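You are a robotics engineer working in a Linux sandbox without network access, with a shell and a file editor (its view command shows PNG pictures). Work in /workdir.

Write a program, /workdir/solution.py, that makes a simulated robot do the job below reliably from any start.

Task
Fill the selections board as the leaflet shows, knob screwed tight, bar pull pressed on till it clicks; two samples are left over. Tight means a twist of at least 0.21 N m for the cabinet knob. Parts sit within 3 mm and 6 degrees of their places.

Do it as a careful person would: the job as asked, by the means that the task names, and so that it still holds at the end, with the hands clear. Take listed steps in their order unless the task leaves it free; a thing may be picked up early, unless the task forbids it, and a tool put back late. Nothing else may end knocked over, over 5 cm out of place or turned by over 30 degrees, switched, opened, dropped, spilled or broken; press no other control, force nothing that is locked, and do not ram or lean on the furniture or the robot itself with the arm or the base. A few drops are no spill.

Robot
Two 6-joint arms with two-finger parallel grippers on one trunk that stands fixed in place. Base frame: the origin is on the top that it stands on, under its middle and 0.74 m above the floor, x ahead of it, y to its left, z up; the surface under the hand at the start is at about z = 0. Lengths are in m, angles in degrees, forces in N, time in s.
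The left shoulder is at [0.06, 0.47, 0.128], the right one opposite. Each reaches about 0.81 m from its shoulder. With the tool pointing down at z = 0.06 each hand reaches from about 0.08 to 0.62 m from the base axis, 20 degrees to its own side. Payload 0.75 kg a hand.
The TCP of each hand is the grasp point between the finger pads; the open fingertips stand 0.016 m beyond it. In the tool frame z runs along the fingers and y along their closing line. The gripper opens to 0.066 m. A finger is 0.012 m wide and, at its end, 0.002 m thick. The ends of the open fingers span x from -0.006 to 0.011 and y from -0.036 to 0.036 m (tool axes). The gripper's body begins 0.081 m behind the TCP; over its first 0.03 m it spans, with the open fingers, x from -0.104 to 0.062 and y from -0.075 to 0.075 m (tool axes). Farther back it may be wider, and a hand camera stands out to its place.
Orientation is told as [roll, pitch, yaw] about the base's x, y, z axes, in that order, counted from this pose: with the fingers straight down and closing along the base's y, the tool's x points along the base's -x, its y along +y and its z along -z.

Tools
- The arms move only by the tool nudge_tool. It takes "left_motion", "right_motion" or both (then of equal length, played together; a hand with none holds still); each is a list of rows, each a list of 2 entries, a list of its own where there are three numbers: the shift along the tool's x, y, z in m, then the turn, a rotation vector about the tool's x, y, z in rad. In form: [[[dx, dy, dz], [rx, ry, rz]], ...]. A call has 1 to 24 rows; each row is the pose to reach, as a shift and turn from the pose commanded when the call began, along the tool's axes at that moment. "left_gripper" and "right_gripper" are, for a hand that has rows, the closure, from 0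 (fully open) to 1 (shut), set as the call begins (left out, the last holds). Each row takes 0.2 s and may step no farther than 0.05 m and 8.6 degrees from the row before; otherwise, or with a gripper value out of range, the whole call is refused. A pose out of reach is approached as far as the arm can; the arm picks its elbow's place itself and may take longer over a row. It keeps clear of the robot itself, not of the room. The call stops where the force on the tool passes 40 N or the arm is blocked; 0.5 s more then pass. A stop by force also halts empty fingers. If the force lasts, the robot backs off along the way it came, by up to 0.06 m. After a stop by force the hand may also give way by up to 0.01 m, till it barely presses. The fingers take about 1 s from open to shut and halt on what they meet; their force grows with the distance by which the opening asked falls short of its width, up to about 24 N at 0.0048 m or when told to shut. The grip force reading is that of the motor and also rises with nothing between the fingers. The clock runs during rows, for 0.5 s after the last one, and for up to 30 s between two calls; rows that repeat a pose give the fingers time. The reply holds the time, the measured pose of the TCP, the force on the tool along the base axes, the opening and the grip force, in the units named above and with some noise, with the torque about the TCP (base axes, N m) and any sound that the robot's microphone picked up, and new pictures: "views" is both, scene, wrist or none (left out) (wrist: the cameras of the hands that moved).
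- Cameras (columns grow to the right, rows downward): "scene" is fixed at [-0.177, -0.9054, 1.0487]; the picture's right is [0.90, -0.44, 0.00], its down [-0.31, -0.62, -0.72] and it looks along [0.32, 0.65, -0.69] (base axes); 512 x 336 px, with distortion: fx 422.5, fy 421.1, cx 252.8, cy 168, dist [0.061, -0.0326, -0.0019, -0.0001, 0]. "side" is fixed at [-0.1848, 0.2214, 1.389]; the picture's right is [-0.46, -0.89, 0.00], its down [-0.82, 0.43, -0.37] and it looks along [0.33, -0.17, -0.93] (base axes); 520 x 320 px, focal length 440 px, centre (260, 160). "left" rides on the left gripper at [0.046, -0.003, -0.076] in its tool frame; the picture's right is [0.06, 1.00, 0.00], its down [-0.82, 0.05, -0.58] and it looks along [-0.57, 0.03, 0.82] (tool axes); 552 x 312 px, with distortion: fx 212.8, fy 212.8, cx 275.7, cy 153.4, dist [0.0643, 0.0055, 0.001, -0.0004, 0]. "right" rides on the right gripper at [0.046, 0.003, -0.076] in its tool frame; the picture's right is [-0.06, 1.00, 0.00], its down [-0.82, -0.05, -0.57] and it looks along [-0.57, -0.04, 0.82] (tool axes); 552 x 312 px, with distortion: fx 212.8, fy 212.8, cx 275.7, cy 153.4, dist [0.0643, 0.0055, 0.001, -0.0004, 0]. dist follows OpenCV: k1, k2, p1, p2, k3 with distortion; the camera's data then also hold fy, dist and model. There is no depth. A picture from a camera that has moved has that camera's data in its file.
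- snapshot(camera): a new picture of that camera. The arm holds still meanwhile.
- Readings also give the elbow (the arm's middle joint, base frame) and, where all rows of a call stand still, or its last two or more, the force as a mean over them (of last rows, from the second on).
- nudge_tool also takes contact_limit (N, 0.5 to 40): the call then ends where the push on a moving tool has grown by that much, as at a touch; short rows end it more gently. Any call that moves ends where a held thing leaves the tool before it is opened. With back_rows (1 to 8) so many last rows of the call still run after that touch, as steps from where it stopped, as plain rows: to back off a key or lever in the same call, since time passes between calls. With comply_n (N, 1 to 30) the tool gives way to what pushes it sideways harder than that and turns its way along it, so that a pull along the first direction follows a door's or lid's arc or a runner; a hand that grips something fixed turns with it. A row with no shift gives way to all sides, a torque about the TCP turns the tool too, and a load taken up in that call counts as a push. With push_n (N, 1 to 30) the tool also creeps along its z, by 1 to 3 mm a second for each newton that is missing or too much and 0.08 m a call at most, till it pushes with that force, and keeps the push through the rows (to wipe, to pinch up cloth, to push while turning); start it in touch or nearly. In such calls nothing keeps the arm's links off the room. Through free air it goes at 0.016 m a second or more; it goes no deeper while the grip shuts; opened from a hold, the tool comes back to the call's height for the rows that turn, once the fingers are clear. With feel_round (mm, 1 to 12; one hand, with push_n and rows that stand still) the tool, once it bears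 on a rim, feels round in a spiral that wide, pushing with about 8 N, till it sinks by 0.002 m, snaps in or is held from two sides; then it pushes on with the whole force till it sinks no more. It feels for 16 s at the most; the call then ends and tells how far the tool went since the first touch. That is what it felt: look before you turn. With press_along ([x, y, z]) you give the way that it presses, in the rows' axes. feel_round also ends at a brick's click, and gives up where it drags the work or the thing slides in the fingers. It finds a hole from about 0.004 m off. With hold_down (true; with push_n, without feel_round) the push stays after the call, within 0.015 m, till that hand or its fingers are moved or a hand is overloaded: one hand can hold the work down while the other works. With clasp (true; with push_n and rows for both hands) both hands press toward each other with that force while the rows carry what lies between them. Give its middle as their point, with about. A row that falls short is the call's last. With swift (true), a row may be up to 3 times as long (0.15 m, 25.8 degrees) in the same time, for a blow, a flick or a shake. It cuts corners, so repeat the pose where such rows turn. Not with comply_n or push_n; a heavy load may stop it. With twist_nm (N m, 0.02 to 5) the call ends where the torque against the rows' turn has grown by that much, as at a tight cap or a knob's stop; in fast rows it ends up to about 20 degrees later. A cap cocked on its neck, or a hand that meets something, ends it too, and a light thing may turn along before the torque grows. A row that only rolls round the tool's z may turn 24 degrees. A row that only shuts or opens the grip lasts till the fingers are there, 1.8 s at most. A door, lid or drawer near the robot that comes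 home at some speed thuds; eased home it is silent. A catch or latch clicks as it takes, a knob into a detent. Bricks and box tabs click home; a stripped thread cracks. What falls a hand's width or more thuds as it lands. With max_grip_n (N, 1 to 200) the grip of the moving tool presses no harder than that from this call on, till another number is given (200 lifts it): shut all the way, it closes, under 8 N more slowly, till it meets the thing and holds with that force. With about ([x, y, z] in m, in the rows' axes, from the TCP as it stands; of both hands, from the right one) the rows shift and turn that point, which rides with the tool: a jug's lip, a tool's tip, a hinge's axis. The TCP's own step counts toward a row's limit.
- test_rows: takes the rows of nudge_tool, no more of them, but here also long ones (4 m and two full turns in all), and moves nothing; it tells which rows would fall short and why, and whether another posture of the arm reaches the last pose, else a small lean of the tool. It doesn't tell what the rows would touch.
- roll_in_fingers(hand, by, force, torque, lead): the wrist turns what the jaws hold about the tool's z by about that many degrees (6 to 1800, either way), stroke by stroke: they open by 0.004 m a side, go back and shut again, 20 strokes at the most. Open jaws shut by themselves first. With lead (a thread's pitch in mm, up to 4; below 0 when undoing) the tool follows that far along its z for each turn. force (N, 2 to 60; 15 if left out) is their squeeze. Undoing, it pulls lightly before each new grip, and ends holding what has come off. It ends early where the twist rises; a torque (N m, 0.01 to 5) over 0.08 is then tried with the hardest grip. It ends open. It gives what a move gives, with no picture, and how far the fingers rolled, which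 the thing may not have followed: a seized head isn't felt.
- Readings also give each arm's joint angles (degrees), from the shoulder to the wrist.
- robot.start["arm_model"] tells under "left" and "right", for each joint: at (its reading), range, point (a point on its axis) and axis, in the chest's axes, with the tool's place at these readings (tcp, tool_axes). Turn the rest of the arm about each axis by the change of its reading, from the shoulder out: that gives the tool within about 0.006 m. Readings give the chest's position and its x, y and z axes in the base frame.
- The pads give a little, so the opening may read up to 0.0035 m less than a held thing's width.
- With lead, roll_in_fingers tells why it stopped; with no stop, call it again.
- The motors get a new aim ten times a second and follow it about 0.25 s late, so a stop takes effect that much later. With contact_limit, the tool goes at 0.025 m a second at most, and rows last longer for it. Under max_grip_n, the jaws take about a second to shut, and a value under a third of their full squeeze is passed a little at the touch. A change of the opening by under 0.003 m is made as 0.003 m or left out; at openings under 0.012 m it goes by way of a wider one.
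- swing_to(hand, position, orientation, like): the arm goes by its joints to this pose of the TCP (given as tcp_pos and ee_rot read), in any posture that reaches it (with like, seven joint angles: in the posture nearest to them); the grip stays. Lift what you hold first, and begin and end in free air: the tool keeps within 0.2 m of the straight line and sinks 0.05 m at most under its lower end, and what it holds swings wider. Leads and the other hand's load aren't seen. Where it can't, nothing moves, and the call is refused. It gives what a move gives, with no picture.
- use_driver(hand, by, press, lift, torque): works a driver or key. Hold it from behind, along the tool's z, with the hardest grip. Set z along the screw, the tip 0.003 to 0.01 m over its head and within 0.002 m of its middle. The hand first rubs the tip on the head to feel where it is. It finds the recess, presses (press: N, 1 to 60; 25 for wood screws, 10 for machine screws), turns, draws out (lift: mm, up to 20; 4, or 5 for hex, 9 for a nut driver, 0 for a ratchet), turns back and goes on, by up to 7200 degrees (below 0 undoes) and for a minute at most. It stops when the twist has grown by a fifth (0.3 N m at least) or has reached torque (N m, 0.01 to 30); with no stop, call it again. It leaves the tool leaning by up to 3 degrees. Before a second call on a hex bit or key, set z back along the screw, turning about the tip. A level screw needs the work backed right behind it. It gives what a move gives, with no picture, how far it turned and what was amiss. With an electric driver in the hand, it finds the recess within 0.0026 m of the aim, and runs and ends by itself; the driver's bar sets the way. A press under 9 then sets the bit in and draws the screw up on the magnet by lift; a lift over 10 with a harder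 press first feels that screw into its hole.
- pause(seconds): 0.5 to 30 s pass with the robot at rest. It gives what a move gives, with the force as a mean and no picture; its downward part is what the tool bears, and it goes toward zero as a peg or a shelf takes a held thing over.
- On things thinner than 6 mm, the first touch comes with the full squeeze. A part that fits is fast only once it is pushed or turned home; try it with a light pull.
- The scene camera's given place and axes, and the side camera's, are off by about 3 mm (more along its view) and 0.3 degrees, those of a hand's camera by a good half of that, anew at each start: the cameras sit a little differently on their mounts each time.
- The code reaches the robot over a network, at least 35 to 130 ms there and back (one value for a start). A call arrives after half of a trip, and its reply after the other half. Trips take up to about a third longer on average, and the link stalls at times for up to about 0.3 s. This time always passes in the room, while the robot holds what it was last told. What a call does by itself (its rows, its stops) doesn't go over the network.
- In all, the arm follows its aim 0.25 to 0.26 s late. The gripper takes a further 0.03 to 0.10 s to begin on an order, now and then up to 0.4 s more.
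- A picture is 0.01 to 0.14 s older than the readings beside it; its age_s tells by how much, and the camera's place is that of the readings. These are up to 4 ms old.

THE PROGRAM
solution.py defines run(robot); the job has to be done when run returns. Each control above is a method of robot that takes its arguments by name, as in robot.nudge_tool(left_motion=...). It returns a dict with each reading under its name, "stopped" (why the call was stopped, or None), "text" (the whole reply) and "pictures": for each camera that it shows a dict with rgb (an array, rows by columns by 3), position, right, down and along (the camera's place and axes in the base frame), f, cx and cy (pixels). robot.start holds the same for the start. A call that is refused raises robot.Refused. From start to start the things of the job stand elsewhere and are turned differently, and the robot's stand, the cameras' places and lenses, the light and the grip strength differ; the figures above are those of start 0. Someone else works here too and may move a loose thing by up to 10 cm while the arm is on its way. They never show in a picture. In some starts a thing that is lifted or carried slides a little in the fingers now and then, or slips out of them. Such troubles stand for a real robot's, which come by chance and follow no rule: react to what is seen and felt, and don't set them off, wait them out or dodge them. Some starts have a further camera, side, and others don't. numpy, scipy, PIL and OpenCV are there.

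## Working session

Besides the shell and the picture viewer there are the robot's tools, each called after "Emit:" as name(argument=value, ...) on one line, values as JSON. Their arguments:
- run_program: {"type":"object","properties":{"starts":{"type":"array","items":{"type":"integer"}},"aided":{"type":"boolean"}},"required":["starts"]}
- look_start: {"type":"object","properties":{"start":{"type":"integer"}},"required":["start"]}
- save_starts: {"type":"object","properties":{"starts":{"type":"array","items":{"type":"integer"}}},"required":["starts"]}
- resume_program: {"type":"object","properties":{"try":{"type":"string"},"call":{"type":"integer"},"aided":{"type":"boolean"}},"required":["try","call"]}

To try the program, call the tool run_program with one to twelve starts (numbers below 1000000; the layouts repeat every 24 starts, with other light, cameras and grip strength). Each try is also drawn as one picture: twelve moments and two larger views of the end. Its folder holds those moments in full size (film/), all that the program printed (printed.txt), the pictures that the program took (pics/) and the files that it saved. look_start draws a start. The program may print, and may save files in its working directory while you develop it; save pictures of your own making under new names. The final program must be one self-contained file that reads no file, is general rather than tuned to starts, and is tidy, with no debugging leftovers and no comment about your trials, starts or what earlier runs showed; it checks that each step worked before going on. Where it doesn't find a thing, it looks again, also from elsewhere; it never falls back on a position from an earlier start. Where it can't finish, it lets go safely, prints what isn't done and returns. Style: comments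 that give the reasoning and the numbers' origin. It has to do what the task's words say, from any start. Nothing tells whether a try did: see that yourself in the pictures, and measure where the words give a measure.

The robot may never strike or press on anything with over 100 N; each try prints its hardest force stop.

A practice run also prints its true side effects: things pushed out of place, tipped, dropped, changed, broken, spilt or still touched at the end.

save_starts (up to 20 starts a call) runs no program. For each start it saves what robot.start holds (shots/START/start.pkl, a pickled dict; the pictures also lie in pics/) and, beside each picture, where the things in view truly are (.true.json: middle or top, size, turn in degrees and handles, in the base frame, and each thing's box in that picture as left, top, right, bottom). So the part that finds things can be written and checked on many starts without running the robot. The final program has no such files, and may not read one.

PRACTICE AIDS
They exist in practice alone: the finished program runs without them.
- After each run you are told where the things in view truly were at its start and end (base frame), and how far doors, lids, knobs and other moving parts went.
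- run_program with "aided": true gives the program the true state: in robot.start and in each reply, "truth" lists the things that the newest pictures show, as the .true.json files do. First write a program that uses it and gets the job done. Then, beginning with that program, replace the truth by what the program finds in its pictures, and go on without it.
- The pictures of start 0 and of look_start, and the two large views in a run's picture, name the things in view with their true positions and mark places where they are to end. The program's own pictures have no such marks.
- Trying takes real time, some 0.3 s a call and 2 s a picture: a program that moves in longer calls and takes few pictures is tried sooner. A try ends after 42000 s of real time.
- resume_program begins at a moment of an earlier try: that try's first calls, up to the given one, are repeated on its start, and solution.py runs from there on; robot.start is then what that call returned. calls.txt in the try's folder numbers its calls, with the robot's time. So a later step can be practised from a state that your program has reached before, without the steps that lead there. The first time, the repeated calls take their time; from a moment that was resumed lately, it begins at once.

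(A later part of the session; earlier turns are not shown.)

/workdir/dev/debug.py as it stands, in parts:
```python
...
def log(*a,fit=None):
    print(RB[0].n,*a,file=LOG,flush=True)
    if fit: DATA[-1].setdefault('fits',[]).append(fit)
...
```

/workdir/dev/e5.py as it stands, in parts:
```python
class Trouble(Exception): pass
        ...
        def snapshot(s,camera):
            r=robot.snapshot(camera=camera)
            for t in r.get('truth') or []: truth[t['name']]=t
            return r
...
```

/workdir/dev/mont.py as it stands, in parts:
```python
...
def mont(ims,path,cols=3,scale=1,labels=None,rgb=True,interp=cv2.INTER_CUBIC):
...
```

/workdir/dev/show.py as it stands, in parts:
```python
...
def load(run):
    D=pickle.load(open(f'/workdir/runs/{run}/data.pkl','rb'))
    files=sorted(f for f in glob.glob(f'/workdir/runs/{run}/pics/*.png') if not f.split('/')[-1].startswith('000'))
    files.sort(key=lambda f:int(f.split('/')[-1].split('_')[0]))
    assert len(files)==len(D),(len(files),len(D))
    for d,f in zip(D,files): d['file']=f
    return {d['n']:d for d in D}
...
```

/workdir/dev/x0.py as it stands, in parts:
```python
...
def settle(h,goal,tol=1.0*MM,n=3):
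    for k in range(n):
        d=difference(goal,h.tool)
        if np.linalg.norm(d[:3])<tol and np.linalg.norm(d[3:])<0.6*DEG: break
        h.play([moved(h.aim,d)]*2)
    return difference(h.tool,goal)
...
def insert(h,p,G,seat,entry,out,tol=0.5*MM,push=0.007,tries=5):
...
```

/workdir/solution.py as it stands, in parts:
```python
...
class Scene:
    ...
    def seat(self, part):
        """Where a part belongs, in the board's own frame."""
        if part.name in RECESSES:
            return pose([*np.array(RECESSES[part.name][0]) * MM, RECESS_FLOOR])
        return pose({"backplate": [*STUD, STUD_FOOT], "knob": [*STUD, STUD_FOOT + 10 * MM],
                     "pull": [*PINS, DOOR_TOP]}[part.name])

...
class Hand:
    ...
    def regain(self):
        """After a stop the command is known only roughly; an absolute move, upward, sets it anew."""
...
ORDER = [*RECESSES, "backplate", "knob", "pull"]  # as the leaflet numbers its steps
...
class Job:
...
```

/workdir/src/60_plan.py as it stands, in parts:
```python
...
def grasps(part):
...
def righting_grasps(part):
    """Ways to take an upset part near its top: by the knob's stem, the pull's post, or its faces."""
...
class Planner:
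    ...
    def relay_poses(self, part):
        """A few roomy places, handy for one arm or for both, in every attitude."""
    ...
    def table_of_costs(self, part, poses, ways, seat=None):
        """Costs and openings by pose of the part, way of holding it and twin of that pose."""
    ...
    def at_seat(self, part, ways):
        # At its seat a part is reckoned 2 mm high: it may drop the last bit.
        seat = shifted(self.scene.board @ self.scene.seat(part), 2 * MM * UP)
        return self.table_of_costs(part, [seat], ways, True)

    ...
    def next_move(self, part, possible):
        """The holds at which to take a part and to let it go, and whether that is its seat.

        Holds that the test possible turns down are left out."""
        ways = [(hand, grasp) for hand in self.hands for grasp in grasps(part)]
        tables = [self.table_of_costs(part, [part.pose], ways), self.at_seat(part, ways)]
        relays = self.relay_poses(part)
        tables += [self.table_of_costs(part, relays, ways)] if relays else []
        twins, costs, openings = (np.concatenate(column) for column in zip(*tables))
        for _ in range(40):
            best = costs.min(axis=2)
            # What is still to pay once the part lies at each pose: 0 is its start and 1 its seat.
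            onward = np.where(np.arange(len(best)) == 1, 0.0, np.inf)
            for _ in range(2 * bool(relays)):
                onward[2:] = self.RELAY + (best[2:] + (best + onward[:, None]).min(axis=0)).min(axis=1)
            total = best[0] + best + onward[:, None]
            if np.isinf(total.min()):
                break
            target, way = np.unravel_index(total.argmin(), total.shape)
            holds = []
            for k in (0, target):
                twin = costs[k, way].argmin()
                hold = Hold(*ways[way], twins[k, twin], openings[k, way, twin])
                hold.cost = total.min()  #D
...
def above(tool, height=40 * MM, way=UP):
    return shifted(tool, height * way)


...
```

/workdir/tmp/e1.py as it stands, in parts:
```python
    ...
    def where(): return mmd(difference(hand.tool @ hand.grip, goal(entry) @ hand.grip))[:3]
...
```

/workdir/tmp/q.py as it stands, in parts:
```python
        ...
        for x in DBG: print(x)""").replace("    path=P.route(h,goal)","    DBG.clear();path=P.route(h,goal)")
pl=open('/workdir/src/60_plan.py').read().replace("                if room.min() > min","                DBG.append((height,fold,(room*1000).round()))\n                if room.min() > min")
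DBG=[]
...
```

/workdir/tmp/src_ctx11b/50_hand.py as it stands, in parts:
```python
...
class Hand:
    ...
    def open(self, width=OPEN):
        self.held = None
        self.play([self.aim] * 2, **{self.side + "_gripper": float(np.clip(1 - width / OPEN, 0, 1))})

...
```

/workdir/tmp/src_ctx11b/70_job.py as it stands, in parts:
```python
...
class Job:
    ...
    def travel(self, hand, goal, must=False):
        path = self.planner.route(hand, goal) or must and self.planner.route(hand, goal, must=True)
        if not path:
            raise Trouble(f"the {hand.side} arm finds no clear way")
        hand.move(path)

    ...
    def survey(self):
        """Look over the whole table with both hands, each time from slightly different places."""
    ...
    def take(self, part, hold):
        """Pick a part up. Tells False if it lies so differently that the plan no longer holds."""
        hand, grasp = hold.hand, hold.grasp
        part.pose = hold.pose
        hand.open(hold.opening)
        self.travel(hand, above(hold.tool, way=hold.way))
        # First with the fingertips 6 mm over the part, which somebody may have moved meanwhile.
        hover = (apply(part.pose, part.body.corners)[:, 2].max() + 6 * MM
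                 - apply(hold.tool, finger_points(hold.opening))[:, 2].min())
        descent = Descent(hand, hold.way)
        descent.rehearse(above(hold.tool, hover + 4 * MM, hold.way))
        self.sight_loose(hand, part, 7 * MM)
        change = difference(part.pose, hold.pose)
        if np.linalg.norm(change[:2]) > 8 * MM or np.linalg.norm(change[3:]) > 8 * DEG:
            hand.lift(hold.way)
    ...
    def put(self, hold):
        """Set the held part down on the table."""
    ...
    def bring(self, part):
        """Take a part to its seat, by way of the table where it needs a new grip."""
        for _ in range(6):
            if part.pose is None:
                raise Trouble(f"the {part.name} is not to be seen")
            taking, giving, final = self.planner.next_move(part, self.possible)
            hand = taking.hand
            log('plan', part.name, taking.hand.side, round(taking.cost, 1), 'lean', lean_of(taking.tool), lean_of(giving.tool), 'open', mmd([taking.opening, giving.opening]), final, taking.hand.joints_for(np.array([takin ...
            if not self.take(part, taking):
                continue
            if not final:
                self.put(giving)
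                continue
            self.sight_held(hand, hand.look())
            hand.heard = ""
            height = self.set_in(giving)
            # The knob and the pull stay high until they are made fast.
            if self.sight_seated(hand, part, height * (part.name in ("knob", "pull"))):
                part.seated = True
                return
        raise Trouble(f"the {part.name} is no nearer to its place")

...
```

```bash
cd /workdir && cat src/50_hand.py
```

```text
# --------------------------------------------------------------------------------------
# One arm: what its readings truly mean, and how to move it
# --------------------------------------------------------------------------------------
# How far an arm may be off what it reads: its six joints' zeros, its base against the board
# (shift, turn) and its camera on the gripper (shift, turn). The wrist has the large errors.
ERROR_SPREAD = np.r_[np.array([0.6, 0.8, 0.8, 3, 3, 3]) * DEG,
                     np.array([50, 50, 5]) * MM, np.array([0.8, 0.8, 8]) * DEG,
                     np.array([2, 2, 2]) * MM, np.array([0.2, 0.2, 0.2]) * DEG]


# The joints stick and slip by 0.2 to 0.8 degrees, but do so alike each time a motion is repeated.
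# So every approach takes one path: these heights, with the joints that a descent would leave
# at rest (turret and the two rolls) swept in from one side. The sweep is up to 20 mm wide, and a
# rising tool stays up to 15 mm low, so it has to begin well above the parts' tops.
APPROACH_HEIGHTS = np.array([48, 48, 48, 42, 35, 28, 22.5, 18, 13.5, 9, 4.5, 0, 0]) * MM
APPROACH_SWEEP = np.outer([3, 3, 3, 2, 1] + [0] * 8, [1, 0, 0, 1, 0, 1]) * 2 / 3 * DEG

# Shoulder, elbow and wrist with the tool 0.15 m high and 0.25 m out: clear of mast and leaflet.
FOLDED = np.array([np.nan, -18, 123, np.nan, 75, np.nan]) * DEG


class Trouble(Exception):
    """A step has not worked; the job has to look again and try anew."""


MISHAPS = (Trouble, ValueError, cv2.error)  # a fit that runs away ends in one of the last two


class Hand:
    def __init__(self, robot, side):
        self.robot, self.side = robot, side
        self.chain = Chain(robot.start, side)
        self.outward = np.sign(self.chain.shoulder[1])  # 1 for the left arm, -1 for the right
        self.note(robot.start)
        self.command = self.read
        self.adrift = False  # whether the controller's command may differ from self.command
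        self.lens = View(robot.start["pictures"][side])
        self.camera_read = inverse(self.read) @ self.lens.read
        self.lead = np.zeros(6)  # by how much its joints' aims have to lead an approach
        self.heard = ""
        self.held = None  # the part in the fingers
        self.grip = None  # its pose in the tool's frame
        self.first_grip = None  # the same as it was taken
        self.source = None  # the hold at which it was taken
        self.forget()

    def forget(self):
        self.base_guess = pose()
        self.errors = np.zeros(len(ERROR_SPREAD))
        self.sightings, self.finger_shifts = [], []
        self.table = None

    def note(self, reply):
        angles = Rotation.from_euler("xyz", reply[self.side + "_ee_rot"], degrees=True)
        self.read = pose(reply[self.side + "_tcp_pos"], angles.as_matrix() @ TOOL_DOWN)
        self.width = reply[self.side + "_width"]
        self.force = np.array(reply[self.side + "_ft_force"], float)
        self.twist = -np.dot(reply[self.side + "_ft_torque"], self.read[:3, 2])  # against a right-hand turn

    def call(self, control, **arguments):
        try:
            reply = getattr(self.robot, control)(**arguments)
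        except self.robot.Refused as refusal:
            raise Trouble(f"the robot refused a call: {refusal}") from None
        self.heard += "".join(line for line in reply["text"].splitlines() if line.startswith("heard"))
        return reply

    # ---- the error model ----
    def base(self, errors=None):
        """The robot's base frame in the world, which is the board's frame as it first stood."""
        errors = self.errors if errors is None else errors
        return moved(self.base_guess, errors[..., 6:12], np.zeros(3))

    def mount(self, errors=None):
        """The camera in the tool's frame."""
        errors = self.errors if errors is None else errors
        return moved(self.camera_read, errors[..., 12:])

    def tool_at(self, q):
        return self.base() @ self.chain.forward(q + self.errors[:6])

    def joints_for(self, tool):
        return wrap(self.chain.joints(inverse(self.base()) @ tool) - self.errors[:6])

    @property
    def shoulder(self):
        return apply(self.base(), self.chain.shoulder[None])[0]

    @property
    def tool(self):
        """Where the tool truly is."""
        return self.tool_at(self.chain.joints(self.read))

    @property
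    def aim(self):
        """Where the tool has been told to be."""
        return self.tool_at(self.chain.joints(self.command))

    def calibrate(self):
        """Fit the errors to all sightings of the board so far."""
        q, seen, information = map(np.array, zip(*self.sightings))
        # Play in the joints leaves about 0.3 mm and 0.06 degrees that no fixed error explains.
        play = np.diag([0.3 * MM] * 3 + [0.06 * DEG] * 3) ** 2
        whiten = np.swapaxes(np.linalg.cholesky(np.linalg.inv(np.linalg.inv(information) + play)), 1, 2)

        def misses(steps):
            errors = self.errors + steps
            cameras = (self.base(errors)[:, None] @ self.chain.forward(q + errors[:, None, :6])
                       @ self.mount(errors)[:, None])
            gaps = difference(cameras.reshape(-1, 4, 4), np.tile(seen, (len(steps), 1, 1)))
            return (whiten @ gaps.reshape(len(steps), -1, 6, 1)).reshape(len(steps), -1)

        prior, centre = 1 / ERROR_SPREAD**2, np.zeros(len(ERROR_SPREAD))
        if self.finger_shifts:
            prior[12:15], centre[12:15] = 1 / (0.4 * MM) ** 2, np.median(self.finger_shifts, axis=0)
        for number in range(5):
            miss, jacobian = slopes(misses, len(ERROR_SPREAD))
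            size = (miss**2).reshape(-1, 6).mean(axis=1)
            weight = np.repeat(1 / (1 + size / 3) if number else np.ones_like(size), 6)
            self.errors = self.errors - np.linalg.solve(
                jacobian.T @ (jacobian * weight[:, None]) + np.diag(prior),
                jacobian.T @ (weight * miss) + prior * (self.errors - centre))
        return np.sqrt(size)

    def look(self):
        """A new picture, placed in the world, with the fingers masked."""
        view = View(self.call("snapshot", camera=self.side)["pictures"][self.side])
        both = np.array([self.read, view.read @ inverse(self.camera_read)])
        view.joints = self.chain.joints(both).mean(axis=0)
        view.tool = self.tool_at(view.joints)
        view.pose = view.tool @ self.mount()
        view.hidden = finger_mask(view, self.mount(), self.width)
        if self.table is not None:
            read_colours(view, self.table)
        keep(self, view)  #D
        return view

    # ---- motion ----
    def reaches(self, tools):
        """How far the joints stay from their limits at these poses; below zero if out of reach."""
        return self.chain.margin(self.joints_for(np.asarray(tools)))

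    def rows(self, aims):
        """These poses of the tool as the controller's commands, and as the rows of a call."""
        wanted = self.joints_for(np.array(aims))
        joints = np.clip(wanted, *(self.chain.limits + [0.3 * DEG, -0.3 * DEG]).T)
        if not (abs(wanted - joints) < 2 * DEG).all():
            raise Trouble(f"a pose is out of the {self.side} arm's reach")
        commands = self.chain.forward(joints)
        steps = difference(inverse(self.command) @ commands, pose())
        for before, step in zip(steps, steps[1:]):  # let a turn run on beyond half a circle
            if np.linalg.norm(step[3:] - before[3:]) > np.pi:
                step[3:] -= 2 * np.pi * unit(step[3:])
        return commands, {self.side + "_motion": [[s[:3].tolist(), s[3:].tolist()] for s in steps]}

    def allowed(self, path, then):
        """Whether the controller, which keeps clear of the robot itself, would go along path and on."""
        if self.reaches([*path, *then]).min() < min(self.reaches(self.aim) - DEG, 0):
            return False
        some = np.unique(np.linspace(0, len(path) - 1, 24 - len(then)).round().astype(int))
        return "short" not in self.call("test_rows", **self.rows([*np.array(path)[some], *then])[1])["text"]

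    def play(self, aims, **options):
        """One call with a row for each of these poses. Returns why it was stopped, if it was."""
        commands, rows = self.rows(aims)
        reply = self.call("nudge_tool", **rows, **options)
        self.note(reply)
        stopped = reply["stopped"] or ("it fell short" if "out of reach" in reply["text"] else None)
        self.command = self.read if stopped else commands[-1]
        self.adrift |= bool(stopped)
        # The pads give by up to 3.5 mm, so a narrower reading means empty fingers.
        if self.held and self.width < self.held.width - 5 * MM:
            lost, self.held = self.held, None
            lost.pose, self.adrift = None, True
            raise Trouble(f"the {lost.name} has slipped out of the fingers")
        return stopped

    def move(self, aims):
        """Follow a path of any length; 23 rows a call keep its turn under half a circle."""
        for first in range(0, len(aims), 23):
            stopped = self.play(aims[first:first + 23])
            if stopped:
                raise Trouble(f"the {self.side} arm was stopped: {stopped}")

    def line(self, goal, stride=30 * MM, start=None):
        """Rows along the straight line to goal."""
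        start = self.aim if start is None else start
        gap = difference(goal, start)
        count = int(max(np.linalg.norm(gap[:3]) / stride, np.linalg.norm(gap[3:]) / (6 * DEG))) + 1
        return list(moved(start, np.arange(1, count + 1)[:, None] / count * gap))

    def way_up(self, tools):
        """The shift for each metre of rise: beside the arm's own foot, out and back along the fingers."""
        out = (tools[..., :3, 3] - self.shoulder) * [1, 1, 0]
        back = tools[..., :3, 2] / tools[..., 2:3, 2]
        slant = (np.linalg.norm(out, axis=-1) < 0.18) & ((back * out).sum(axis=-1) > 0)
        return np.where(slant[..., None], back, UP)

    def lift(self, way, aside=0.0):
        """Rise by 45 mm. As friction turns round, the tool swerves 4 to 6 mm toward the shoulder."""
        start = shifted(self.aim, aside + 4 * MM * unit((self.aim[:3, 3] - self.shoulder) * [1, 1, 0]))
        if self.reaches(shifted(start, 45 * MM * way)) < 0:
            start = self.aim
        self.move(self.line(shifted(start, 45 * MM * way), 10 * MM, start))

    def arc(self, goal, start=None, fold=0.0):
        """Rows along a straight line of the joints, which is in reach if both its ends are.

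        With fold, up to 1, the arm first draws in, then turns, and then reaches out again."""
        a, b = self.joints_for(np.array([self.aim if start is None else start, goal]))
        share = np.linspace(0, 1, 257)[:, None]
        q = a + np.clip((share - fold / 4) / (1 - fold / 2), 0, 1) * (b - a)
        drawn = fold * np.minimum(4 * np.minimum(share, 1 - share), 1)
        return thinned(self.tool_at(q + drawn * np.nan_to_num(FOLDED - q)))

    def approach(self, goal, lead, way):
        """Rise, then come down to goal by the one path that all approaches take."""
        q = self.joints_for(pose(goal[:3, 3] + APPROACH_HEIGHTS[:, None] * way, goal[:3, :3]))
        if np.isnan(q).any():
            raise Trouble(f"a pose is out of the {self.side} arm's reach")
        down = self.tool_at(q + lead - APPROACH_SWEEP)
        risen = shifted(self.aim, way * max(down[0, 2, 3] - self.aim[2, 3], 0))
        self.move(self.line(risen, 20 * MM) + [risen] + self.line(down[0], start=risen) + list(down[1:]))

    def push(self, goal, down):
        """Press down a little harder, steering back to goal, off which the soft joints would skid."""
        miss = difference(self.tool, goal) * [1, 1, 0, 1, 1, 0]
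        return self.play(self.line(moved(self.aim, -0.7 * miss - [0, 0, down, 0, 0, 0]), 1.5 * MM))

    def roll(self, angle, stride, **options):
        """Turn about the tool's z, by 23 strides at most. Returns why it was stopped, if it was."""
        count = int(np.ceil(abs(angle) / stride - 1e-6))
        return self.play(self.aim @ flat_pose(0, 0, 0, np.arange(1, count + 1) / count * angle), **options)

    def wound(self, tools):
        """The last joint's right-hand turn about the tool's z at these poses."""
        return self.chain.mirror * self.joints_for(tools)[..., 5]

    def open(self, width=OPEN):
        self.held = None
        self.play([self.aim] * 2, **{self.side + "_gripper": float(np.clip(1 - width / OPEN, 0, 1))})

    def shut(self, force=200):
        self.play([self.aim] * 3, max_grip_n=force, **{self.side + "_gripper": 1.0})

    def regain(self):
        """After a stop the command is known only roughly; an absolute move, upward, sets it anew."""
        command = shifted(self.command, 20 * MM * self.way_up(self.aim))
        angles = Rotation.from_matrix(command[:3, :3] @ TOOL_DOWN).as_euler("xyz", degrees=True)
        joints = np.insert(self.chain.joints(command) / DEG, 2, 0.0)
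        reply = self.call("swing_to", hand=self.side, position=command[:3, 3].tolist(),
                          orientation=angles.tolist(), like=joints.tolist())
        self.note(reply)
        self.command, self.adrift = (self.read, True) if reply["stopped"] else (command, False)


def thinned(path):
    """As few of these close-set poses as keep the steps within 35 mm and 7.5 degrees a row."""
    steps = difference(path[1:], path[:-1])
    sizes = np.maximum(np.linalg.norm(steps[:, :3], axis=1) / (35 * MM),
                       np.linalg.norm(steps[:, 3:], axis=1) / (7.5 * DEG))
    rows, gone = [path[0]], 0.0
    for here, size in zip(path, sizes):
        if gone + size > 1:
            rows.append(here)
            gone = 0.0
        gone += size
    return rows + [path[-1]]


class Descent:
    """Learns, by repeating an approach, by how much the joints' aims have to lead the goal."""

    LIMIT = np.array([1.5, 2, 2, 4, 4, 4]) * DEG  # friction and weight never ask for more

    def __init__(self, hand, way=UP):
        self.hand, self.way, self.lead, self.goal, self.count = hand, way, hand.lead, None, 0

    def to(self, goal):
        self.goal = goal
        self.hand.approach(goal, self.lead, self.way)

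    def learn(self, tool):
        """Take in where the last approach has ended, and tell by how far that missed."""
        reached, wanted = self.hand.joints_for(np.array([tool, self.goal]))
        self.count += 1
        # The falling gain averages over the joints' jerks.
        gain = max(self.count**-0.7, 0.35)
        self.lead = np.clip(self.lead - gain * (reached - wanted), -self.LIMIT, self.LIMIT)
        if self.count == 1:  # a first approach always ends in free air, so it holds for others too
            self.hand.lead = self.hand.lead + 0.6 * (self.lead - self.hand.lead)
        log('   lead', mmd(difference(tool, self.goal)), self.lead / DEG)  #D
        return np.linalg.norm(tool[:3, 3] - self.goal[:3, 3])

    def rehearse(self, goal, tolerance=0.0, tries=1):
        for _ in range(tries):
            self.to(goal)
            if self.learn(self.hand.tool) < tolerance:
                break
```

```bash
cd /workdir && cat dev/mk.sh dev/final.sh dev/sum.sh; ls dev tmp | head -120; cat tmp/p.py; cat tmp/tight.py | head -60
```

```text
#!/bin/bash
cd /workdir; cat src/[0-8]*.py dev/debug.py "$@" > solution.py; python3 -m py_compile solution.py
#!/bin/bash
cd /workdir; cat src/[0-8]*.py | grep -v '#D$' > solution.py; python3 -m py_compile solution.py
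#!/bin/bash
# short digest of debug runs
cd /workdir
for r in runs/$1_start*; do echo "== $r $(grep -c . $r/log.txt)"; grep -E "TROUBLE|!!|MISSING|refused|skips|find board" $r/log.txt | grep -vE "heard: snap|torque grew" | sed -E 's/ +/ /g' | cut -c1-170; echo "tries: $(grep pushed $r/log.txt | awk '{print substr($3,1,4)}' | uniq -c | awk '{printf "%s%s ",$2,$1}') takes: $(grep -c ' take ' $r/log.txt)"; grep twists $r/log.txt | sed -E 's/ +/ /g' | awk '{print "twist n",NF-3,$(NF-1),$NF}'; done
dev:
ba.py
ba2.py
brd.py
cam.py
chk.py
common.py
debug.py
e1.py
e2.py
e3.py
e4.py
e5.py
em.py
final.sh
kin.py
layouts.py
lib0.py
lib1.py
load.py
mk.sh
mont.py
res.sh
seat.py
show.py
sum.sh
trk.py
x0.py
x1.py
x2.py
x3.py

tmp:
V.pkl
V2.pkl
a.png
b.png
ck.py
clean_ctx11.py
clean_ctx11b.py
col.pkl
door.png
e1.py
exp.py
f.py
f1.py
f2.py
f3.py
f4.py
f5.py
f6.py
f7.py
f8.py
h1.py
h2.py
h3.py
h4.py
h5.py
h6.py
h7.py
h8.py
h9.py
k1.py
l.py
l2.py
l3.py
m1.py
m_left_0.png
m_left_1.png
m_right_0.png
m_right_1.png
m_scene_0.png
m_scene_1.png
m_side_0.png
m_side_1.png
mc.py
mc0.pkl
mc12.pkl
mcs.py
mem.py
mv.py
o1
o1.txt
o2
o2.txt
o_100,12,12,1.1,13.txt
o_99.4,12.7,12.7,1,12.7.txt
p.py
p1.txt
p2.txt
p3.py
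p_0.txt
p_12.txt
p_18.txt
p_6.txt
q.py
q1.py
q2.py
q3.py
r1.py
rigid.py
s.py
s1.py
s2.py
s3.py
s4.py
short.py
solution_029.py
src_ctx11b
src_ctx4
src_ctx5
src_ctx6
src_ctx7
src_ctx8
src_ctx9
sv.py
t.py
tight.py
tight2.py
top.png
exec(open('/workdir/dev/layouts.py').read().split("if __name__")[0])
class FakeRobot:
    class Refused(Exception): pass
    def __init__(s,st): s.start=st
    def test_rows(s,**k): return dict(text='every row is in reach')
ORDER=list(RECESSES)+['backplate','knob','pull']
def lean_of(T): return np.degrees(np.arccos(-T[2,2]))*np.sign(-T[2,0]+1e-9)
def goto(P,h,goal):
    path=P.route(h,goal)
    if path is None: print('   NO ROUTE');m=-1
    else: m=P.last_room[2:-2].min() if len(P.last_room)>4 else 0.04
    h.command=h.chain.forward(h.joints_for(goal));return m
import os;THR=float(os.environ.get("THR",3))
for n in [int(a) for a in sys.argv[1:]] or range(24):
    S,B,st,T=scene_of(n);rb=FakeRobot(st);H=[Hand(rb,s) for s in('left','right')]
    for h in H: h.base_guess=pose(-B);h.command=pose([0.34,np.sign(h.chain.shoulder[1])*0.42,0.25],TOOL_DOWN)
    P=Planner(S,H);out=[];t0=time.time()
    for name in ORDER:
        p=S.parts[name]
        for leg in range(4):
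            try: a,b,final=P.next_move(p,lambda h:True)
            except Trouble as e: out.append(f'\n  !!! {e}\n');break
            h=a.hand;h.width=a.opening;m1=goto(P,h,above(a.tool,way=a.way));h.held=p;h.grip=inverse(a.grasp.tool);m2=goto(P,h,above(b.tool,way=b.way));h.held=None
            if a.cost>THR or not final or min(m1,m2)<0.012: out.append(f"{name}:{h.side[0]} c{a.cost:.1f} l{lean_of(a.tool):.0f} o{(a.opening-p.width)*500:.0f}"+('' if final else f' ->{(b.pose[:2,3]*1000).round()}')+(f' room{m1*1000:.0f},{m2*1000:.0f}' if min(m1,m2)<0.012 else ''))
            r=np.linalg.norm(a.tool[:2,3]-h.shoulder[:2])
            if r<0.2: out.append(f"[{name} r{r*1000:.0f} way{a.way[:2].round(2)} cl{clearance(a.tool[None],finger_points(a.opening),S.robot)[0]*1000:.0f} part{clearance(a.pose[None],p.body.points,S.robot)[0]*1000:.0f} m{h.reaches(a.tool)/DEG:.0f}]")
            p.pose=b.pose
            if final: break
        p.seated=True
    print(n,round(time.time()-t0),'; '.join(out),flush=True)
ORDER[:]=['backplate','knob']
def knob_truth(hand):
    hand.call('snapshot',camera=hand.side)
    t=TRUTH.get('knob');return (t['yaw'],t['centre'][2])
_last=Job.last_turn
def last_turn(self,hand,friction):
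    a=knob_truth(hand);ok=_last(self,hand,friction);tw=hand.twist
    log('TIGHT last_turn',ok,'friction',round(friction,2),'twist',round(tw,2),'knob before',a,'after',knob_truth(hand));return ok
Job.last_turn=last_turn
_fast=Job.make_fast
def make_fast(self,part):
    _fast(self,part)
    if part.name!='knob': return
    for sign,limit in ((1,0.36),(-1,0.6)):
        hold=self.planner.best_at_seat(part,grasps(part));hand,descent=hold.hand,Descent(hold.hand)
        hold.tool=hold.tool@flat_pose(0,0,0,-hand.wound(hold.tool))
        self.hover_over(part,hold,descent,28*MM);descent.rehearse(above(hold.tool,2.5*MM),MM,3)
        first=knob_truth(hand);hand.shut(200);rows=[]
        for _ in range(25):
            hand.roll(sign*0.5*DEG,DEG);y,z=knob_truth(hand);turned=(y-first[0]+180)%360-180
            rows.append(f'{hand.twist:.2f}/{turned:.1f}')
            if abs(turned)>4 or abs(hand.twist)>limit: break
        log('TIGHT check',sign,first,' '.join(rows));self.withdraw(hand,hold.opening)
    log('TIGHT keys',TRUTH['knob'])
Job.make_fast=make_fast
```

```bash
cd /workdir && python3 - <<'EOF'
import re
p='src/60_plan.py';s=open(p).read()
s=s.replace("""        ways = [(hand, grasp) for hand in self.hands for grasp in grasps(part)]
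        tables = [self.table_of_costs(part, [part.pose], ways), self.at_seat(part, ways)]
        relays = self.relay_poses(part)
""","""        choices = righting_grasps(part) if part.upset else grasps(part)
        ways = [(hand, grasp) for hand in self.hands for grasp in choices]
        tables = [self.table_of_costs(part, [part.pose], ways), self.at_seat(part, ways)]
        relays = self.relay_poses(part)
        # For an upset part the plan ends where it is poised: nobody knows just where it will settle.
        ends = [False, True] + [part.upset and np.isclose(T[2, 2], part.poised[2, 2]) for T in relays]
""")
s=s.replace("""            onward = np.where(np.arange(len(best)) == 1, 0.0, np.inf)
            for _ in range(2 * bool(relays)):
                onward[2:] = self.RELAY + (best[2:] + (best + onward[:, None]).min(axis=0)).min(axis=1)
""","""            onward = np.where(ends, 0.0, np.inf)
            for _ in range(2 * bool(relays)):
                again = self.RELAY + (best[2:] + (best + onward[:, None]).min(axis=0)).min(axis=1)
                onward[2:] = np.minimum(onward[2:], again)
""")
open(p,'w').write(s)
p='src/70_job.py';s=open(p).read()
s=s.replace("""        part.pose = hold.pose
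        hand.open(hold.opening)
        self.travel(hand, above(hold.tool, way=hold.way))
        # First""","""        part.pose, part.handled = hold.pose, True
        hand.open(hold.opening)
        self.travel(hand, above(hold.tool, way=hold.way))
        # First""")
s=s.replace("""            hand = taking.hand
            log('plan'""","""            hand, upset = taking.hand, part.upset
            log('plan'""")
s=s.replace("""                self.put(giving)
                continue
            self.sight_held""","""                self.put(giving)
                if upset:
                    self.survey()
                continue
            self.sight_held""")
open(p,'w').write(s)
EOF
cat dev/debug.py; cat dev/layouts.py | head -50; ls runs | tail -30; tail -5 runs/044_start231/calls.txt; cat runs/044_start231/printed.txt
```

```text
import pickle,traceback
np.set_printoptions(precision=2,suppress=True,linewidth=240)
DATA=[];TRUTH={};RB=[None];LOG=open('log.txt','w');B0=[]
def short(n): return {'knob backplate':'backplate','cabinet knob':'knob','bar pull':'pull','selections board':'board','selections leaflet':'leaflet'}.get(n,n.split()[0])
class Rb:
    def __init__(s,robot): s.r=robot;s.start=robot.start;s.Refused=robot.Refused;s.take(robot.start);s.n=0;s.t=0;s.f=open('moves.txt','w')
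    def take(s,r):
        for t in r.get('truth') or []: TRUTH[short(t['name'])]=t
        if 'board' in TRUTH and not B0: B0.append(np.array(TRUTH['board']['centre'])*[1,1,0])
        return r
    def __getattr__(s,n):
        def call(**k):
            r=s.take(getattr(s.r,n)(**k));s.n+=1;s.t=r.get('time_s',s.t)
            side='left' if 'left_motion' in k or k.get('hand')=='left' else 'right'
            extra=[l[:250] for l in r['text'].split('\n') if 'joints allow' not in l and 'every row' not in l and not l.startswith(('left_','right_','chest','time','stops so far','picture')) and l]
            if n=='test_rows':
                if extra: print(s.n,n,extra,file=s.f,flush=True)
            elif n!='snapshot':
                print(s.n,r['time_s'],n[:5],side[0],len(k.get(side+'_motion',[])),{a:(round(b,3) if isinstance(b,float) else b) for a,b in k.items() if 'motion' not in a},r[side+'_tcp_pos'],r[side+'_ft_force'],r[side+'_width'],extra,file=s.f,flush=True)
                if extra: log('!!',n,extra)
            return r
        return call
def log(*a,fit=None):
    print(RB[0].n,*a,file=LOG,flush=True)
    if fit: DATA[-1].setdefault('fits',[]).append(fit)
def mmd(d):
    d=np.array(d,float);return np.r_[d[:3]*1000,d[3:]/DEG].round(1)
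def lean_of(T): return round(np.degrees(np.arccos(np.clip(-T[2,2],-1,1)))*np.sign(-T[2,0]+1e-9))
def truth(name):
    t=TRUTH.get(name)
    return f"T{((np.array(t['centre'])-B0[0])*1000).round()} y{t['yaw']} t{t['tilt']}" if t and B0 else ''
def keep(h,view):
    DATA.append(dict(n=RB[0].n,side=h.side,read=view.read,pose=view.pose,tool=view.tool,focal=view.focal,centre=view.centre,dist=view.dist,joints=view.joints,width=h.width,mount=h.mount(),table=h.table,first_grip=h.first_grip,grip=h.grip,held=h.held and h.held.name,board=JOB[0].scene.board if JOB and JOB[0].scene else None,seated=[k for k,p in JOB[0].scene.parts.items() if p.seated] if JOB and JOB[0].scene else []))
def log_survey(S):
    log('survey',S.leaflet is not None and mmd(difference(S.leaflet,pose()))[[0,1,5]],*[f"{k}:{'MISSING' if p.pose is None else (p.pose[:3,3]*1000).round()}"+(f'{p.score:.1f}' if p.pose is not None else '') for k,p in S.parts.items() if not p.seated])
JOB=[];job_init=Job.__init__
def init(self,robot): JOB.append(self);job_init(self,robot)
Job.__init__=init
run0=run
def run(robot):
    RB[0]=Rb(robot)
    try: run0(RB[0])
    finally: pickle.dump(DATA,open('data.pkl','wb'));print('calls',RB[0].n,'t',RB[0].t)
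import io,zlib,base64
class Pk(pickle.Pickler):
    def persistent_id(s,o):
        if o is RB[0]: return 'robot'
        if isinstance(o,type) and globals().get(o.__name__) is o: return o.__name__
class Un(pickle.Unpickler):
    def persistent_load(s,i): return RB[0] if i=='robot' else globals()[i]
def checkpoint(tag,*things):
    S=JOB[0].scene;S.candidates=None;b=io.BytesIO();Pk(b).dump((JOB[0],things,RB[0].n,TRUTH,B0))
    open(f'ck_{RB[0].n}_{tag}.bin','wb').write(zlib.compress(b.getvalue()))
def restore(robot,blob):
    RB[0]=Rb(robot);job,things,n,tr,b0=Un(io.BytesIO(zlib.decompress(base64.b64decode(blob)))).load()
    RB[0].n=n;TRUTH.update(tr);B0[:]=b0;JOB[:]=[job]
    for k,p in make_parts().items(): job.scene.parts[k].body=p.body
    return job,things
def marked(name):
    f=getattr(Job,name)
    def g(self,x,*a,**k):
        part=x if isinstance(x,Part) else x.hand.held
        if part.name in('backplate','knob','pull') or name=='fit': checkpoint(name+'_'+part.name,x)
        return f(self,x,*a,**k)
    setattr(Job,name,g)
for _n in('fit','set_in','make_fast'): marked(_n)
def finish():
    pickle.dump(DATA,open('data.pkl','wb'));print('calls',RB[0].n)
def log_true(job,hand,view,part,at):
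    S=job.scene;b=S.board;T=view.tool@hand.grip
    cam,_,sh=fit_board(view,inverse(b)@view.pose,np.array([2*MM,2*MM,3*MM,.4*DEG,.4*DEG,.4*DEG]),S.seat(part)[:3,3],S.seated()+[(part.body,inverse(b)@T)])
    log('  kin',mmd(difference(T,at)),'seen',mmd(difference(cam@inverse(view.pose)@T,inverse(b)@at)),round(sh,2))
exec(open('/workdir/dev/load.py').read())
import json
def layout(n):
    T={}
    for f in glob.glob(f'/workdir/shots/{n}/pics/*.true.json'):
        for t in json.load(open(f))['things']: T[short(t['name'])]=t
    return T
def start_of(n): return pickle.load(open(f'/workdir/shots/{n}/start.pkl','rb'))
def scene_of(n):
    T=layout(n);B=np.array(T['board']['centre'])*[1,1,0]
    st=start_of(n);sh=[Chain(st,s).shoulder for s in('left','right')]
    class R: start=st
    H=[Hand(R,s) for s in('left','right')]
    for h in H: h.base_guess=pose(-B)
    S=Scene(H)
    for k,p in S.parts.items():
        if k in T: p.pose=true_pose(p,T[k],B)
    c=np.array(T['leaflet']['centre'])-B
    S.leaflet=flat_pose(c[0],c[1],0,(T['leaflet']['yaw']+90)*DEG)@pose([-0.0965,0,0])
    S.map_table(np.ones(PLAN.shape[:2],np.float32))
    return S,B,st,T
def plot(S,extra=(),scale=330):
    im=np.full((int(0.9*scale),int(1.4*scale),3),235,np.uint8)
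    def px(P): return np.round(np.c_[(0.7-P[:,1])*scale,(0.45-P[:,0])*scale]).astype(np.int32)
    cv2.polylines(im,[px(np.array([[0.41,0.59],[0.41,-0.59],[-0.5,-0.59],[-0.5,0.59]]))],True,(150,150,150))
    col=dict(oak=(220,160,80),walnut=(110,60,30),marble=(255,255,255),granite=(20,20,20),ash=(150,150,150),teal=(0,140,140),orange=(240,100,0),green=(60,160,60),blue=(30,60,200),yellow=(240,220,0),pink=(240,130,170),backplate=(190,150,0),knob=(255,0,0),pull=(190,150,0))
    for body,T in S.robot+S.board_bodies()[:2]+[(LEAFLET,S.leaflet)]:
        for c in body.pieces: cv2.polylines(im,[cv2.convexHull(px(apply(T,c)))],True,(80,80,80))
    for k,p in S.parts.items():
        if p.pose is not None:
            for c in p.body.pieces: cv2.fillConvexPoly(im,cv2.convexHull(px(apply(p.pose,c))),col[k])
    for body,T in extra:
        for c in body.pieces: cv2.polylines(im,[cv2.convexHull(px(apply(T,c)))],True,(255,0,255))
    return im
if __name__=='__main__':
    ims=[]
    for n in range(24):
        S,B,st,T=scene_of(n);ims.append(plot(S));print(n,B[:2],[k for k,p in S.parts.items() if p.pose is None],T['leaflet']['yaw'],np.round(np.array(T['leaflet']['centre'])-B,3)[:2],[np.round(Chain(st,s).shoulder,3) for s in('left','right')][0])
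    mont(ims,'/workdir/tmp/a.png',4)
040_start213
040_start214
040_start215
041_start208
041_start210
041_start212
041_start213
042_start200
042_start201
042_start202
042_start203
042_start204
042_start213
043_start216
043_start217
043_start218
043_start219
043_start220
043_start221
043_start222
043_start223
044_start224
044_start225
044_start226
044_start227
044_start228
044_start229
044_start230
044_start231
045_start227
954 1468.1 s nudge_tool
955 1468.2 s snapshot
956 1481.6 s test_rows
957 1486.8 s nudge_tool
958 1488.8 s nudge_tool
blue: the blue is not where it was
knob: the knob has slipped out of the fingers
knob: no hand can take the knob from where it is to its place
knob: no hand can take the knob from where it is to its place
knob: no hand can take the knob from where it is to its place
knob: no hand can take the knob from where it is to its place
knob: no hand can take the knob from where it is to its place
Giving up: the knob could not be fitted, and the later steps have to wait for it
Not done: knob, pull
```

```bash
cd /workdir && ls runs/044_start231 runs/044_start231/film; ls runs/044_start231/pics | grep png | tail -30 | tr '\n' ' '; sed -n 618,636p runs/044_start231/calls.txt; cat dev/mont.py; cat dev/res.sh
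```

```text
runs/044_start231:
calls.txt
film
film.png
pics
printed.txt
solution.py

runs/044_start231/film:
00_0s.png
01_37s.png
02_93s.png
03_147s.png
04_240s.png
05_337s.png
06_524s.png
07_729s.png
08_903s.png
09_1059s.png
10_1319s.png
11_1489s.png
897_left.png 900_left.png 903_left.png 906_left.png 909_left.png 912_left.png 915_left.png 918_left.png 925_right.png 928_right.png 931_right.png 934_right.png 937_right.png 940_right.png 943_right.png 946_right.png 949_right.png 956_left.png 960_left.png 963_left.png 966_left.png 969_left.png 972_left.png 975_left.png 978_left.png 981_left.png 984_left.png 991_right.png 994_right.png 997_right.png 618 1020.5 s nudge_tool
619 1020.6 s snapshot
620 1024.7 s nudge_tool
621 1024.8 s snapshot
622 1028.9 s nudge_tool
623 1029.0 s snapshot
624 1030.8 s nudge_tool
625 1032.4 s nudge_tool
626 1032.5 s snapshot
627 1032.8 s test_rows
628 1034.9 s nudge_tool
629 1036.5 s nudge_tool
630 1037.4 s swing_to
631 1038.9 s nudge_tool
632 1039.0 s test_rows
633 1043.6 s nudge_tool
634 1043.7 s test_rows
635 1047.3 s nudge_tool
636 1047.4 s snapshot
import cv2,numpy as np
def mont(ims,path,cols=3,scale=1,labels=None,rgb=True,interp=cv2.INTER_CUBIC):
    out=[]
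    for i,im in enumerate(ims):
        im=np.ascontiguousarray(im[:,:,::-1] if rgb else im)
        if scale!=1: im=cv2.resize(im,None,fx=scale,fy=scale,interpolation=interp)
        else: im=im.copy()
        cv2.putText(im,str(labels[i] if labels is not None else i),(4,14),0,0.45,(0,255,255),1,cv2.LINE_AA);out.append(im)
    H=max(i.shape[0] for i in out);W=max(i.shape[1] for i in out)
    out=[np.pad(i,((0,H-i.shape[0]),(0,W-i.shape[1]),(0,0))) for i in out]
    while len(out)%cols: out.append(np.zeros_like(out[0]))
    cv2.imwrite(path,np.vstack([np.hstack(out[i:i+cols]) for i in range(0,len(out),cols)]))
#!/bin/bash
# res.sh CHECKPOINT SCRIPT : build a solution that resumes at the checkpoint and runs go(job,*things) of SCRIPT
cd /workdir; cat src/[0-8]*.py dev/debug.py $2 > solution.py
echo "BLOB='$(base64 -w0 $1)'
def run(robot):
    job,things=restore(robot,BLOB)
    try: go(job,*things)
    finally: finish()" >> solution.py
python3 -m py_compile solution.py; ls -la solution.py
```

```bash
cd /workdir && grep -n "start" src/10_geometry.py src/20_camera.py; python3 - <<'EOF'
import sys;sys.path.insert(0,'dev')
from mont import *
from PIL import Image
import glob
fs=['runs/044_start231/film/11_1489s.png']
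print(Image.open(fs[0]).size)
ims=[np.array(Image.open(f'runs/044_start231/pics/{n}.png').convert('RGB')) for n in ['991_right','994_right','997_right','966_left']]
mont(ims,'tmp/a.png',2,1.6)
EOF
```

```text
src/10_geometry.py:107:    def __init__(self, start, side):
src/10_geometry.py:108:        model = start["arm_model"][side]
src/10_geometry.py:112:        self.shoulder = points[1] + start["chest position"]
(640, 400)
```

View /workdir/tmp/a.png

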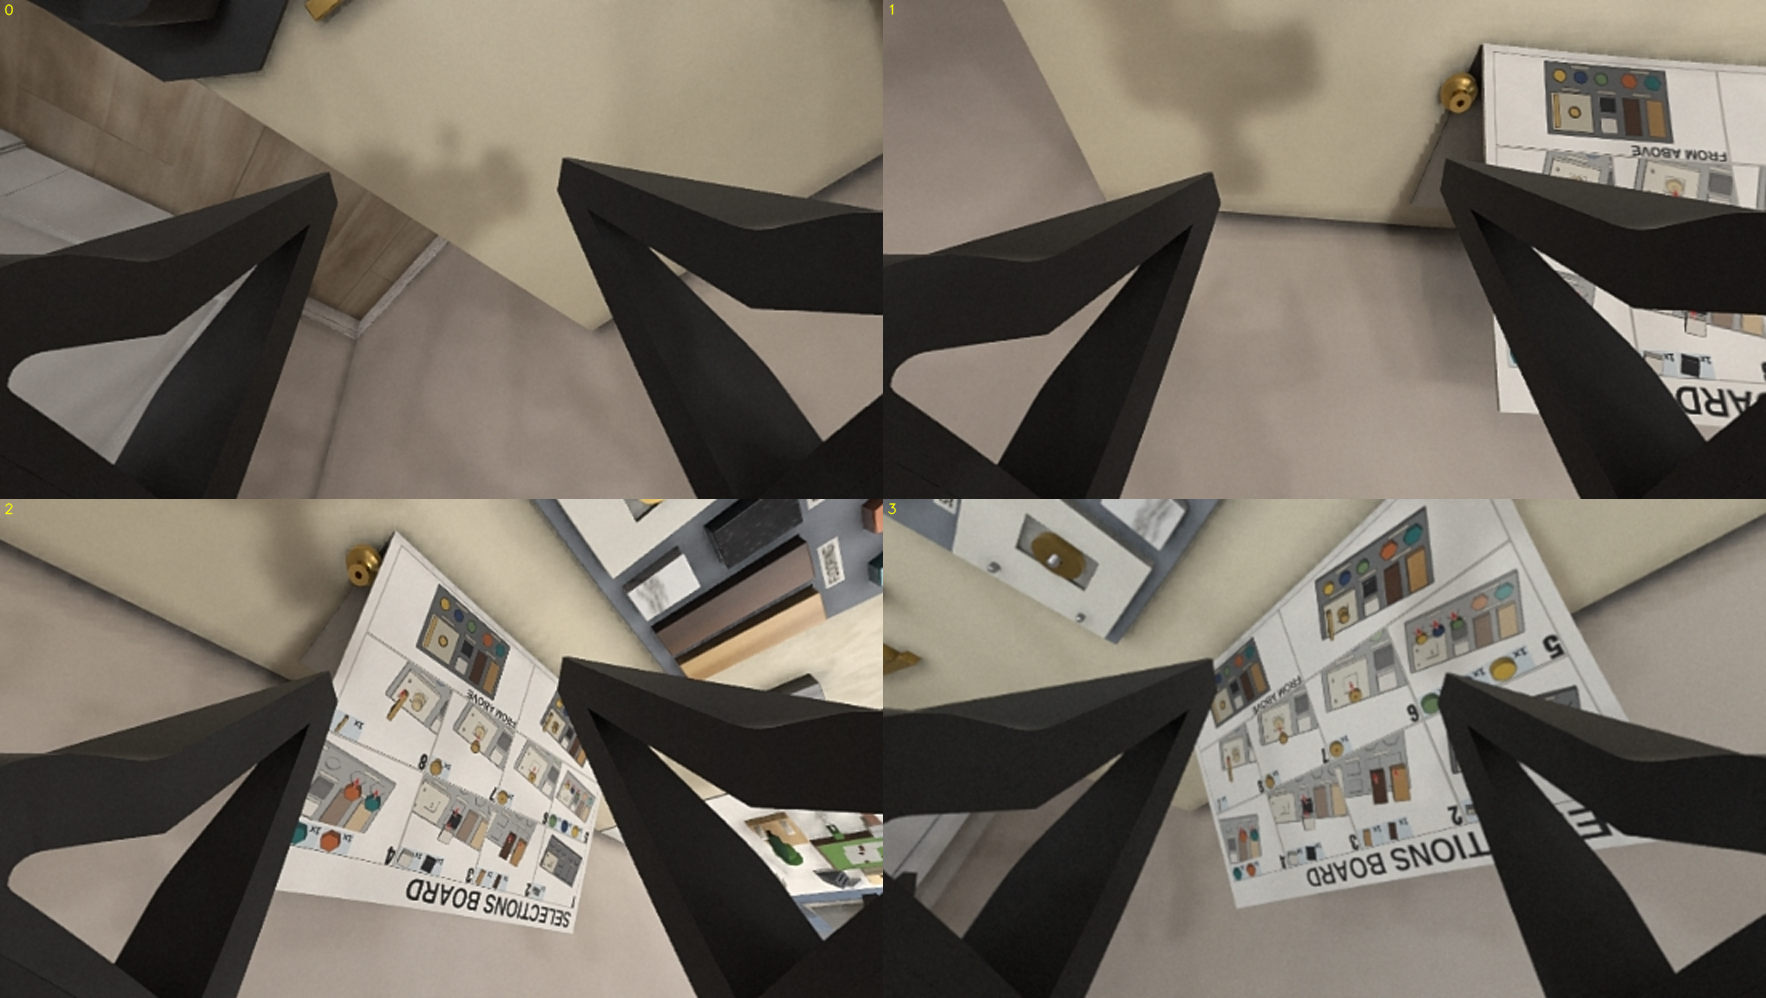

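Emit:
save_starts(starts=[231])

```text
shots/231: start.pkl, pics/000_scene.true.json, pics/000_right.true.json, pics/000_left.true.json, pics/000_side.true.json
```

```bash
cd /workdir && cat > dev/mid.sh <<'EOF'
#!/bin/bash
# mid.sh START "seated names" : debug build that takes up a resumed try with these parts already seated
cd /workdir; cat src/[0-8]*.py dev/debug.py $3 > solution.py
python3 - $1 "$2" >> solution.py <<'PY'
import pickle,sys,json,numpy as np
st=pickle.load(open(f'/workdir/shots/{sys.argv[1]}/start.pkl','rb'))
print('ARM=',json.dumps(st['arm_model'],default=lambda o:np.asarray(o).tolist()))
print('SEATED=',sys.argv[2].split())
print('''
run1=run
def run(robot):
    st=dict(robot.start);st['arm_model']=ARM;st['pictures']={}
    for s in('left','right'): st['pictures'].update(robot.snapshot(camera=s)['pictures'])
    class W:
        start=st;Refused=robot.Refused
        def __getattr__(s,n): return getattr(robot,n)
    si=Scene.__init__
    def init(self,hands):
        si(self,hands)
        for k,p in self.parts.items():
            p.handled=k in ORDER
            if k in SEATED: p.seated=True;p.pose=self.seat(p)
    Scene.__init__=init
    prep=Job.prepare
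    def prepare(self):
        for h in self.hands: h.regain()
        prep(self)
    Job.prepare=prepare
    ORDER[:]=[n for n in ORDER if n not in SEATED]
    run1(W())
''')
PY
python3 -m py_compile solution.py
EOF
chmod +x dev/mid.sh; sleep 5; ls shots/231
```

```text
pics
start.pkl
```

```bash
cd /workdir && dev/mid.sh 231 "oak walnut marble granite teal orange green blue yellow backplate" && tail -30 solution.py | cut -c1-150 | head -8
```

```text
    pickle.dump(DATA,open('data.pkl','wb'));print('calls',RB[0].n)
def log_true(job,hand,view,part,at):
    S=job.scene;b=S.board;T=view.tool@hand.grip
    cam,_,sh=fit_board(view,inverse(b)@view.pose,np.array([2*MM,2*MM,3*MM,.4*DEG,.4*DEG,.4*DEG]),S.seat(part)[:3,3],S.seated()+[(part.body,inverse(b)@
    log('  kin',mmd(difference(T,at)),'seen',mmd(difference(cam@inverse(view.pose)@T,inverse(b)@at)),round(sh,2))
ARM= {"left": {"at": [40.87, 7.93, 0.0, 82.39, 0.0, 90.54, 40.56], "range": [[-175.0, 175.0], [-104.0, 70.0], [0.0, 0.0], [2.0, 178.0], [-175.0, 175.0
SEATED= ['oak', 'walnut', 'marble', 'granite', 'teal', 'orange', 'green', 'blue', 'yellow', 'backplate']
```

Emit:
resume_program(try="044_start231", call=633, aided=true)

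```text
start 231: the program crashed; ended at 1044 s after 0 calls; force stops 0; side effects: none; picture: runs/047_start231/film.png
truly, at the start (base frame, m): oak flooring sample middle [0.264, 0.475, 0.01], turned 63.0 degrees; walnut flooring sample middle [0.313, 0.284, 0.01], turned -89.0 degrees; marble counter sample middle [0.068, 0.239, 0.01], turned 19.0 degrees; granite counter sample middle [0.182, 0.307, 0.01], turned -65.0 degrees; teal hexagon tile middle [0.012, -0.155, 0.009], turned -51.0 degrees; orange hexagon tile middle [0.324, -0.187, 0.009], turned 100.0 degrees; green paint puck middle [0.417, -0.383, 0.009], turned -27.0 degrees; blue paint puck middle [0.074, -0.077, 0.009], turned 100.0 degrees; yellow paint puck middle [0.296, -0.258, 0.009], turned 62.0 degrees; knob backplate middle [0.264, -0.368, 0.005], turned -151.0 degrees; cabinet knob middle [0.477, -0.23, 0.015], turned -109.0 degrees; bar pull middle [0.19, -0.394, 0.007], turned -22.0 degrees; ash flooring sample middle [0.31, 0.35, 0.01], turned -90.0 degrees; selections board middle [0.255, 0.04, 0.023], turned -90.0 degrees; selections leaflet middle [0.554, 0.039, 0.133], turned -90.0 degrees; pink paint puck middle [0.172, -0.26, 0.009], turned -90.0 degrees
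truly, at the end (base frame, m): oak flooring sample middle [0.295, 0.175, 0.022], turned 90.0 degrees; walnut flooring sample middle [0.295, 0.108, 0.022], turned -90.0 degrees; marble counter sample middle [0.327, 0.04, 0.022], turned 0.0 degrees; granite counter sample middle [0.263, 0.04, 0.022], turned 0.0 degrees; teal hexagon tile middle [0.187, 0.175, 0.021], turned 150.0 degrees; orange hexagon tile middle [0.187, 0.108, 0.021], turned -150.0 degrees; green paint puck middle [0.187, 0.029, 0.021], turned -42.0 degrees; blue paint puck middle [0.187, -0.032, 0.021], turned 111.0 degrees; yellow paint puck middle [0.187, -0.092, 0.021], turned 152.0 degrees; knob backplate middle [0.296, -0.055, 0.03], turned -91.0 degrees; cabinet knob middle [0.497, -0.177, 0.017], turned 70.0 degrees; bar pull middle [0.19, -0.394, 0.007], turned -22.0 degrees; ash flooring sample middle [0.31, 0.35, 0.01], turned -90.0 degrees; pink paint puck middle [0.172, -0.26, 0.009], turned -90.0 degrees
n runpy>", line 203, in _run_module_as_main
  File "<frozen runpy>", line 88, in _run_code
          ~~~~~~~~~~~~~~^^^^^^^^^^^^^^^
  File "<frozen runpy>", line 294, in run_path
  File "<frozen runpy>", line 98, in _run_module_code
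  File "<frozen runpy>", line 88, in _run_code
  File "solution.py", line 2310, in <module>
    ARM= {"left": {"at": [40.87, 7.93, 0.0, 82.39, 0.0, 90.54, 40.56], "range": [[-175.0, 175.0], [-104.0, 70.0], [0.0, 0.0], [2.0, 178.0], [-175.0, 175.0], [-105.0, 126.0], [-175.0, 175.0]], "point": [[0.06, 0.47, -0.048], [0.06, 0.47, 0.0], [0.06, 0.47, 0.0], [0.1359, 0.4043, 0.289], [0.2871, 0.2735, 0.2878], [0.3627, 0.208, 0.2873], [0.3615, 0.209, 0.1825]], "axis": [[0.0, 0.0, -1.0], [0.6544, 0.7562, 0.0], [0.0, 0.0, 0.0], [0.6544, 0.7562, 0.0], [-0.7562, 0.6544, 0.0056], [0.6544, 0.7562, 0.0], [0.0114, -0.0098, 0.9999]], "slides": [false, false, false, false, false, false, false], "tcp": [0.3605, 0.21, 0.0875], "tool_axes": [[-0.9999, 0.0046, 0.0106], [0.0047, 0.9999, 0.0097], [-0.0106, 0.0098, -0.9999]]}, "right": {"at": [52.24, 17.84, 0.0, 68.53, 0.05, 94.61, 52.0], "range": [[-175.0, 175.0], [-104.0, 70.0], [0.0, 0.0], [2.0, 178.0], [-175.0, 175.0], [-105.0, 126.0], [-175.0, 175.0]], "point": [[0.06, -0.47, -0.048], [0.06, -0.47, 0.0], [0.06, -0.47, 0.0], [0.151, -0.3525, 0.2674], [0.2732, -0.1947, 0.2801], [0.3343, -0.1158, 0.2864], [0.3332, -0.1172, 0.1817]], "axis": [[0.0, 0.0, 1.0], [-0.7906, 0.6124, 0.0], [0.0, 0.0, 0.0], [-0.7906, 0.6124, 0.0], [0.6111, 0.789, 0.0634], [-0.7906, 0.6123, 0.0009], [-0.0112, -0.013, -0.9999]], "slides": [false, false, false, false, false, false, false], "tcp": [0.3322, -0.1184, 0.0867], "tool_axes": [[-0.9999, -0.0034, 0.0104], [-0.0035, 0.9999, -0.013], [-0.0104, -0.013, -0.9999]]}}
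                                                                                                                                                                                                                                                                                                                                                                                                                                                                                                                                                               ^^^^^
NameError: name 'false' is not defined. Did you mean: 'False'?
```

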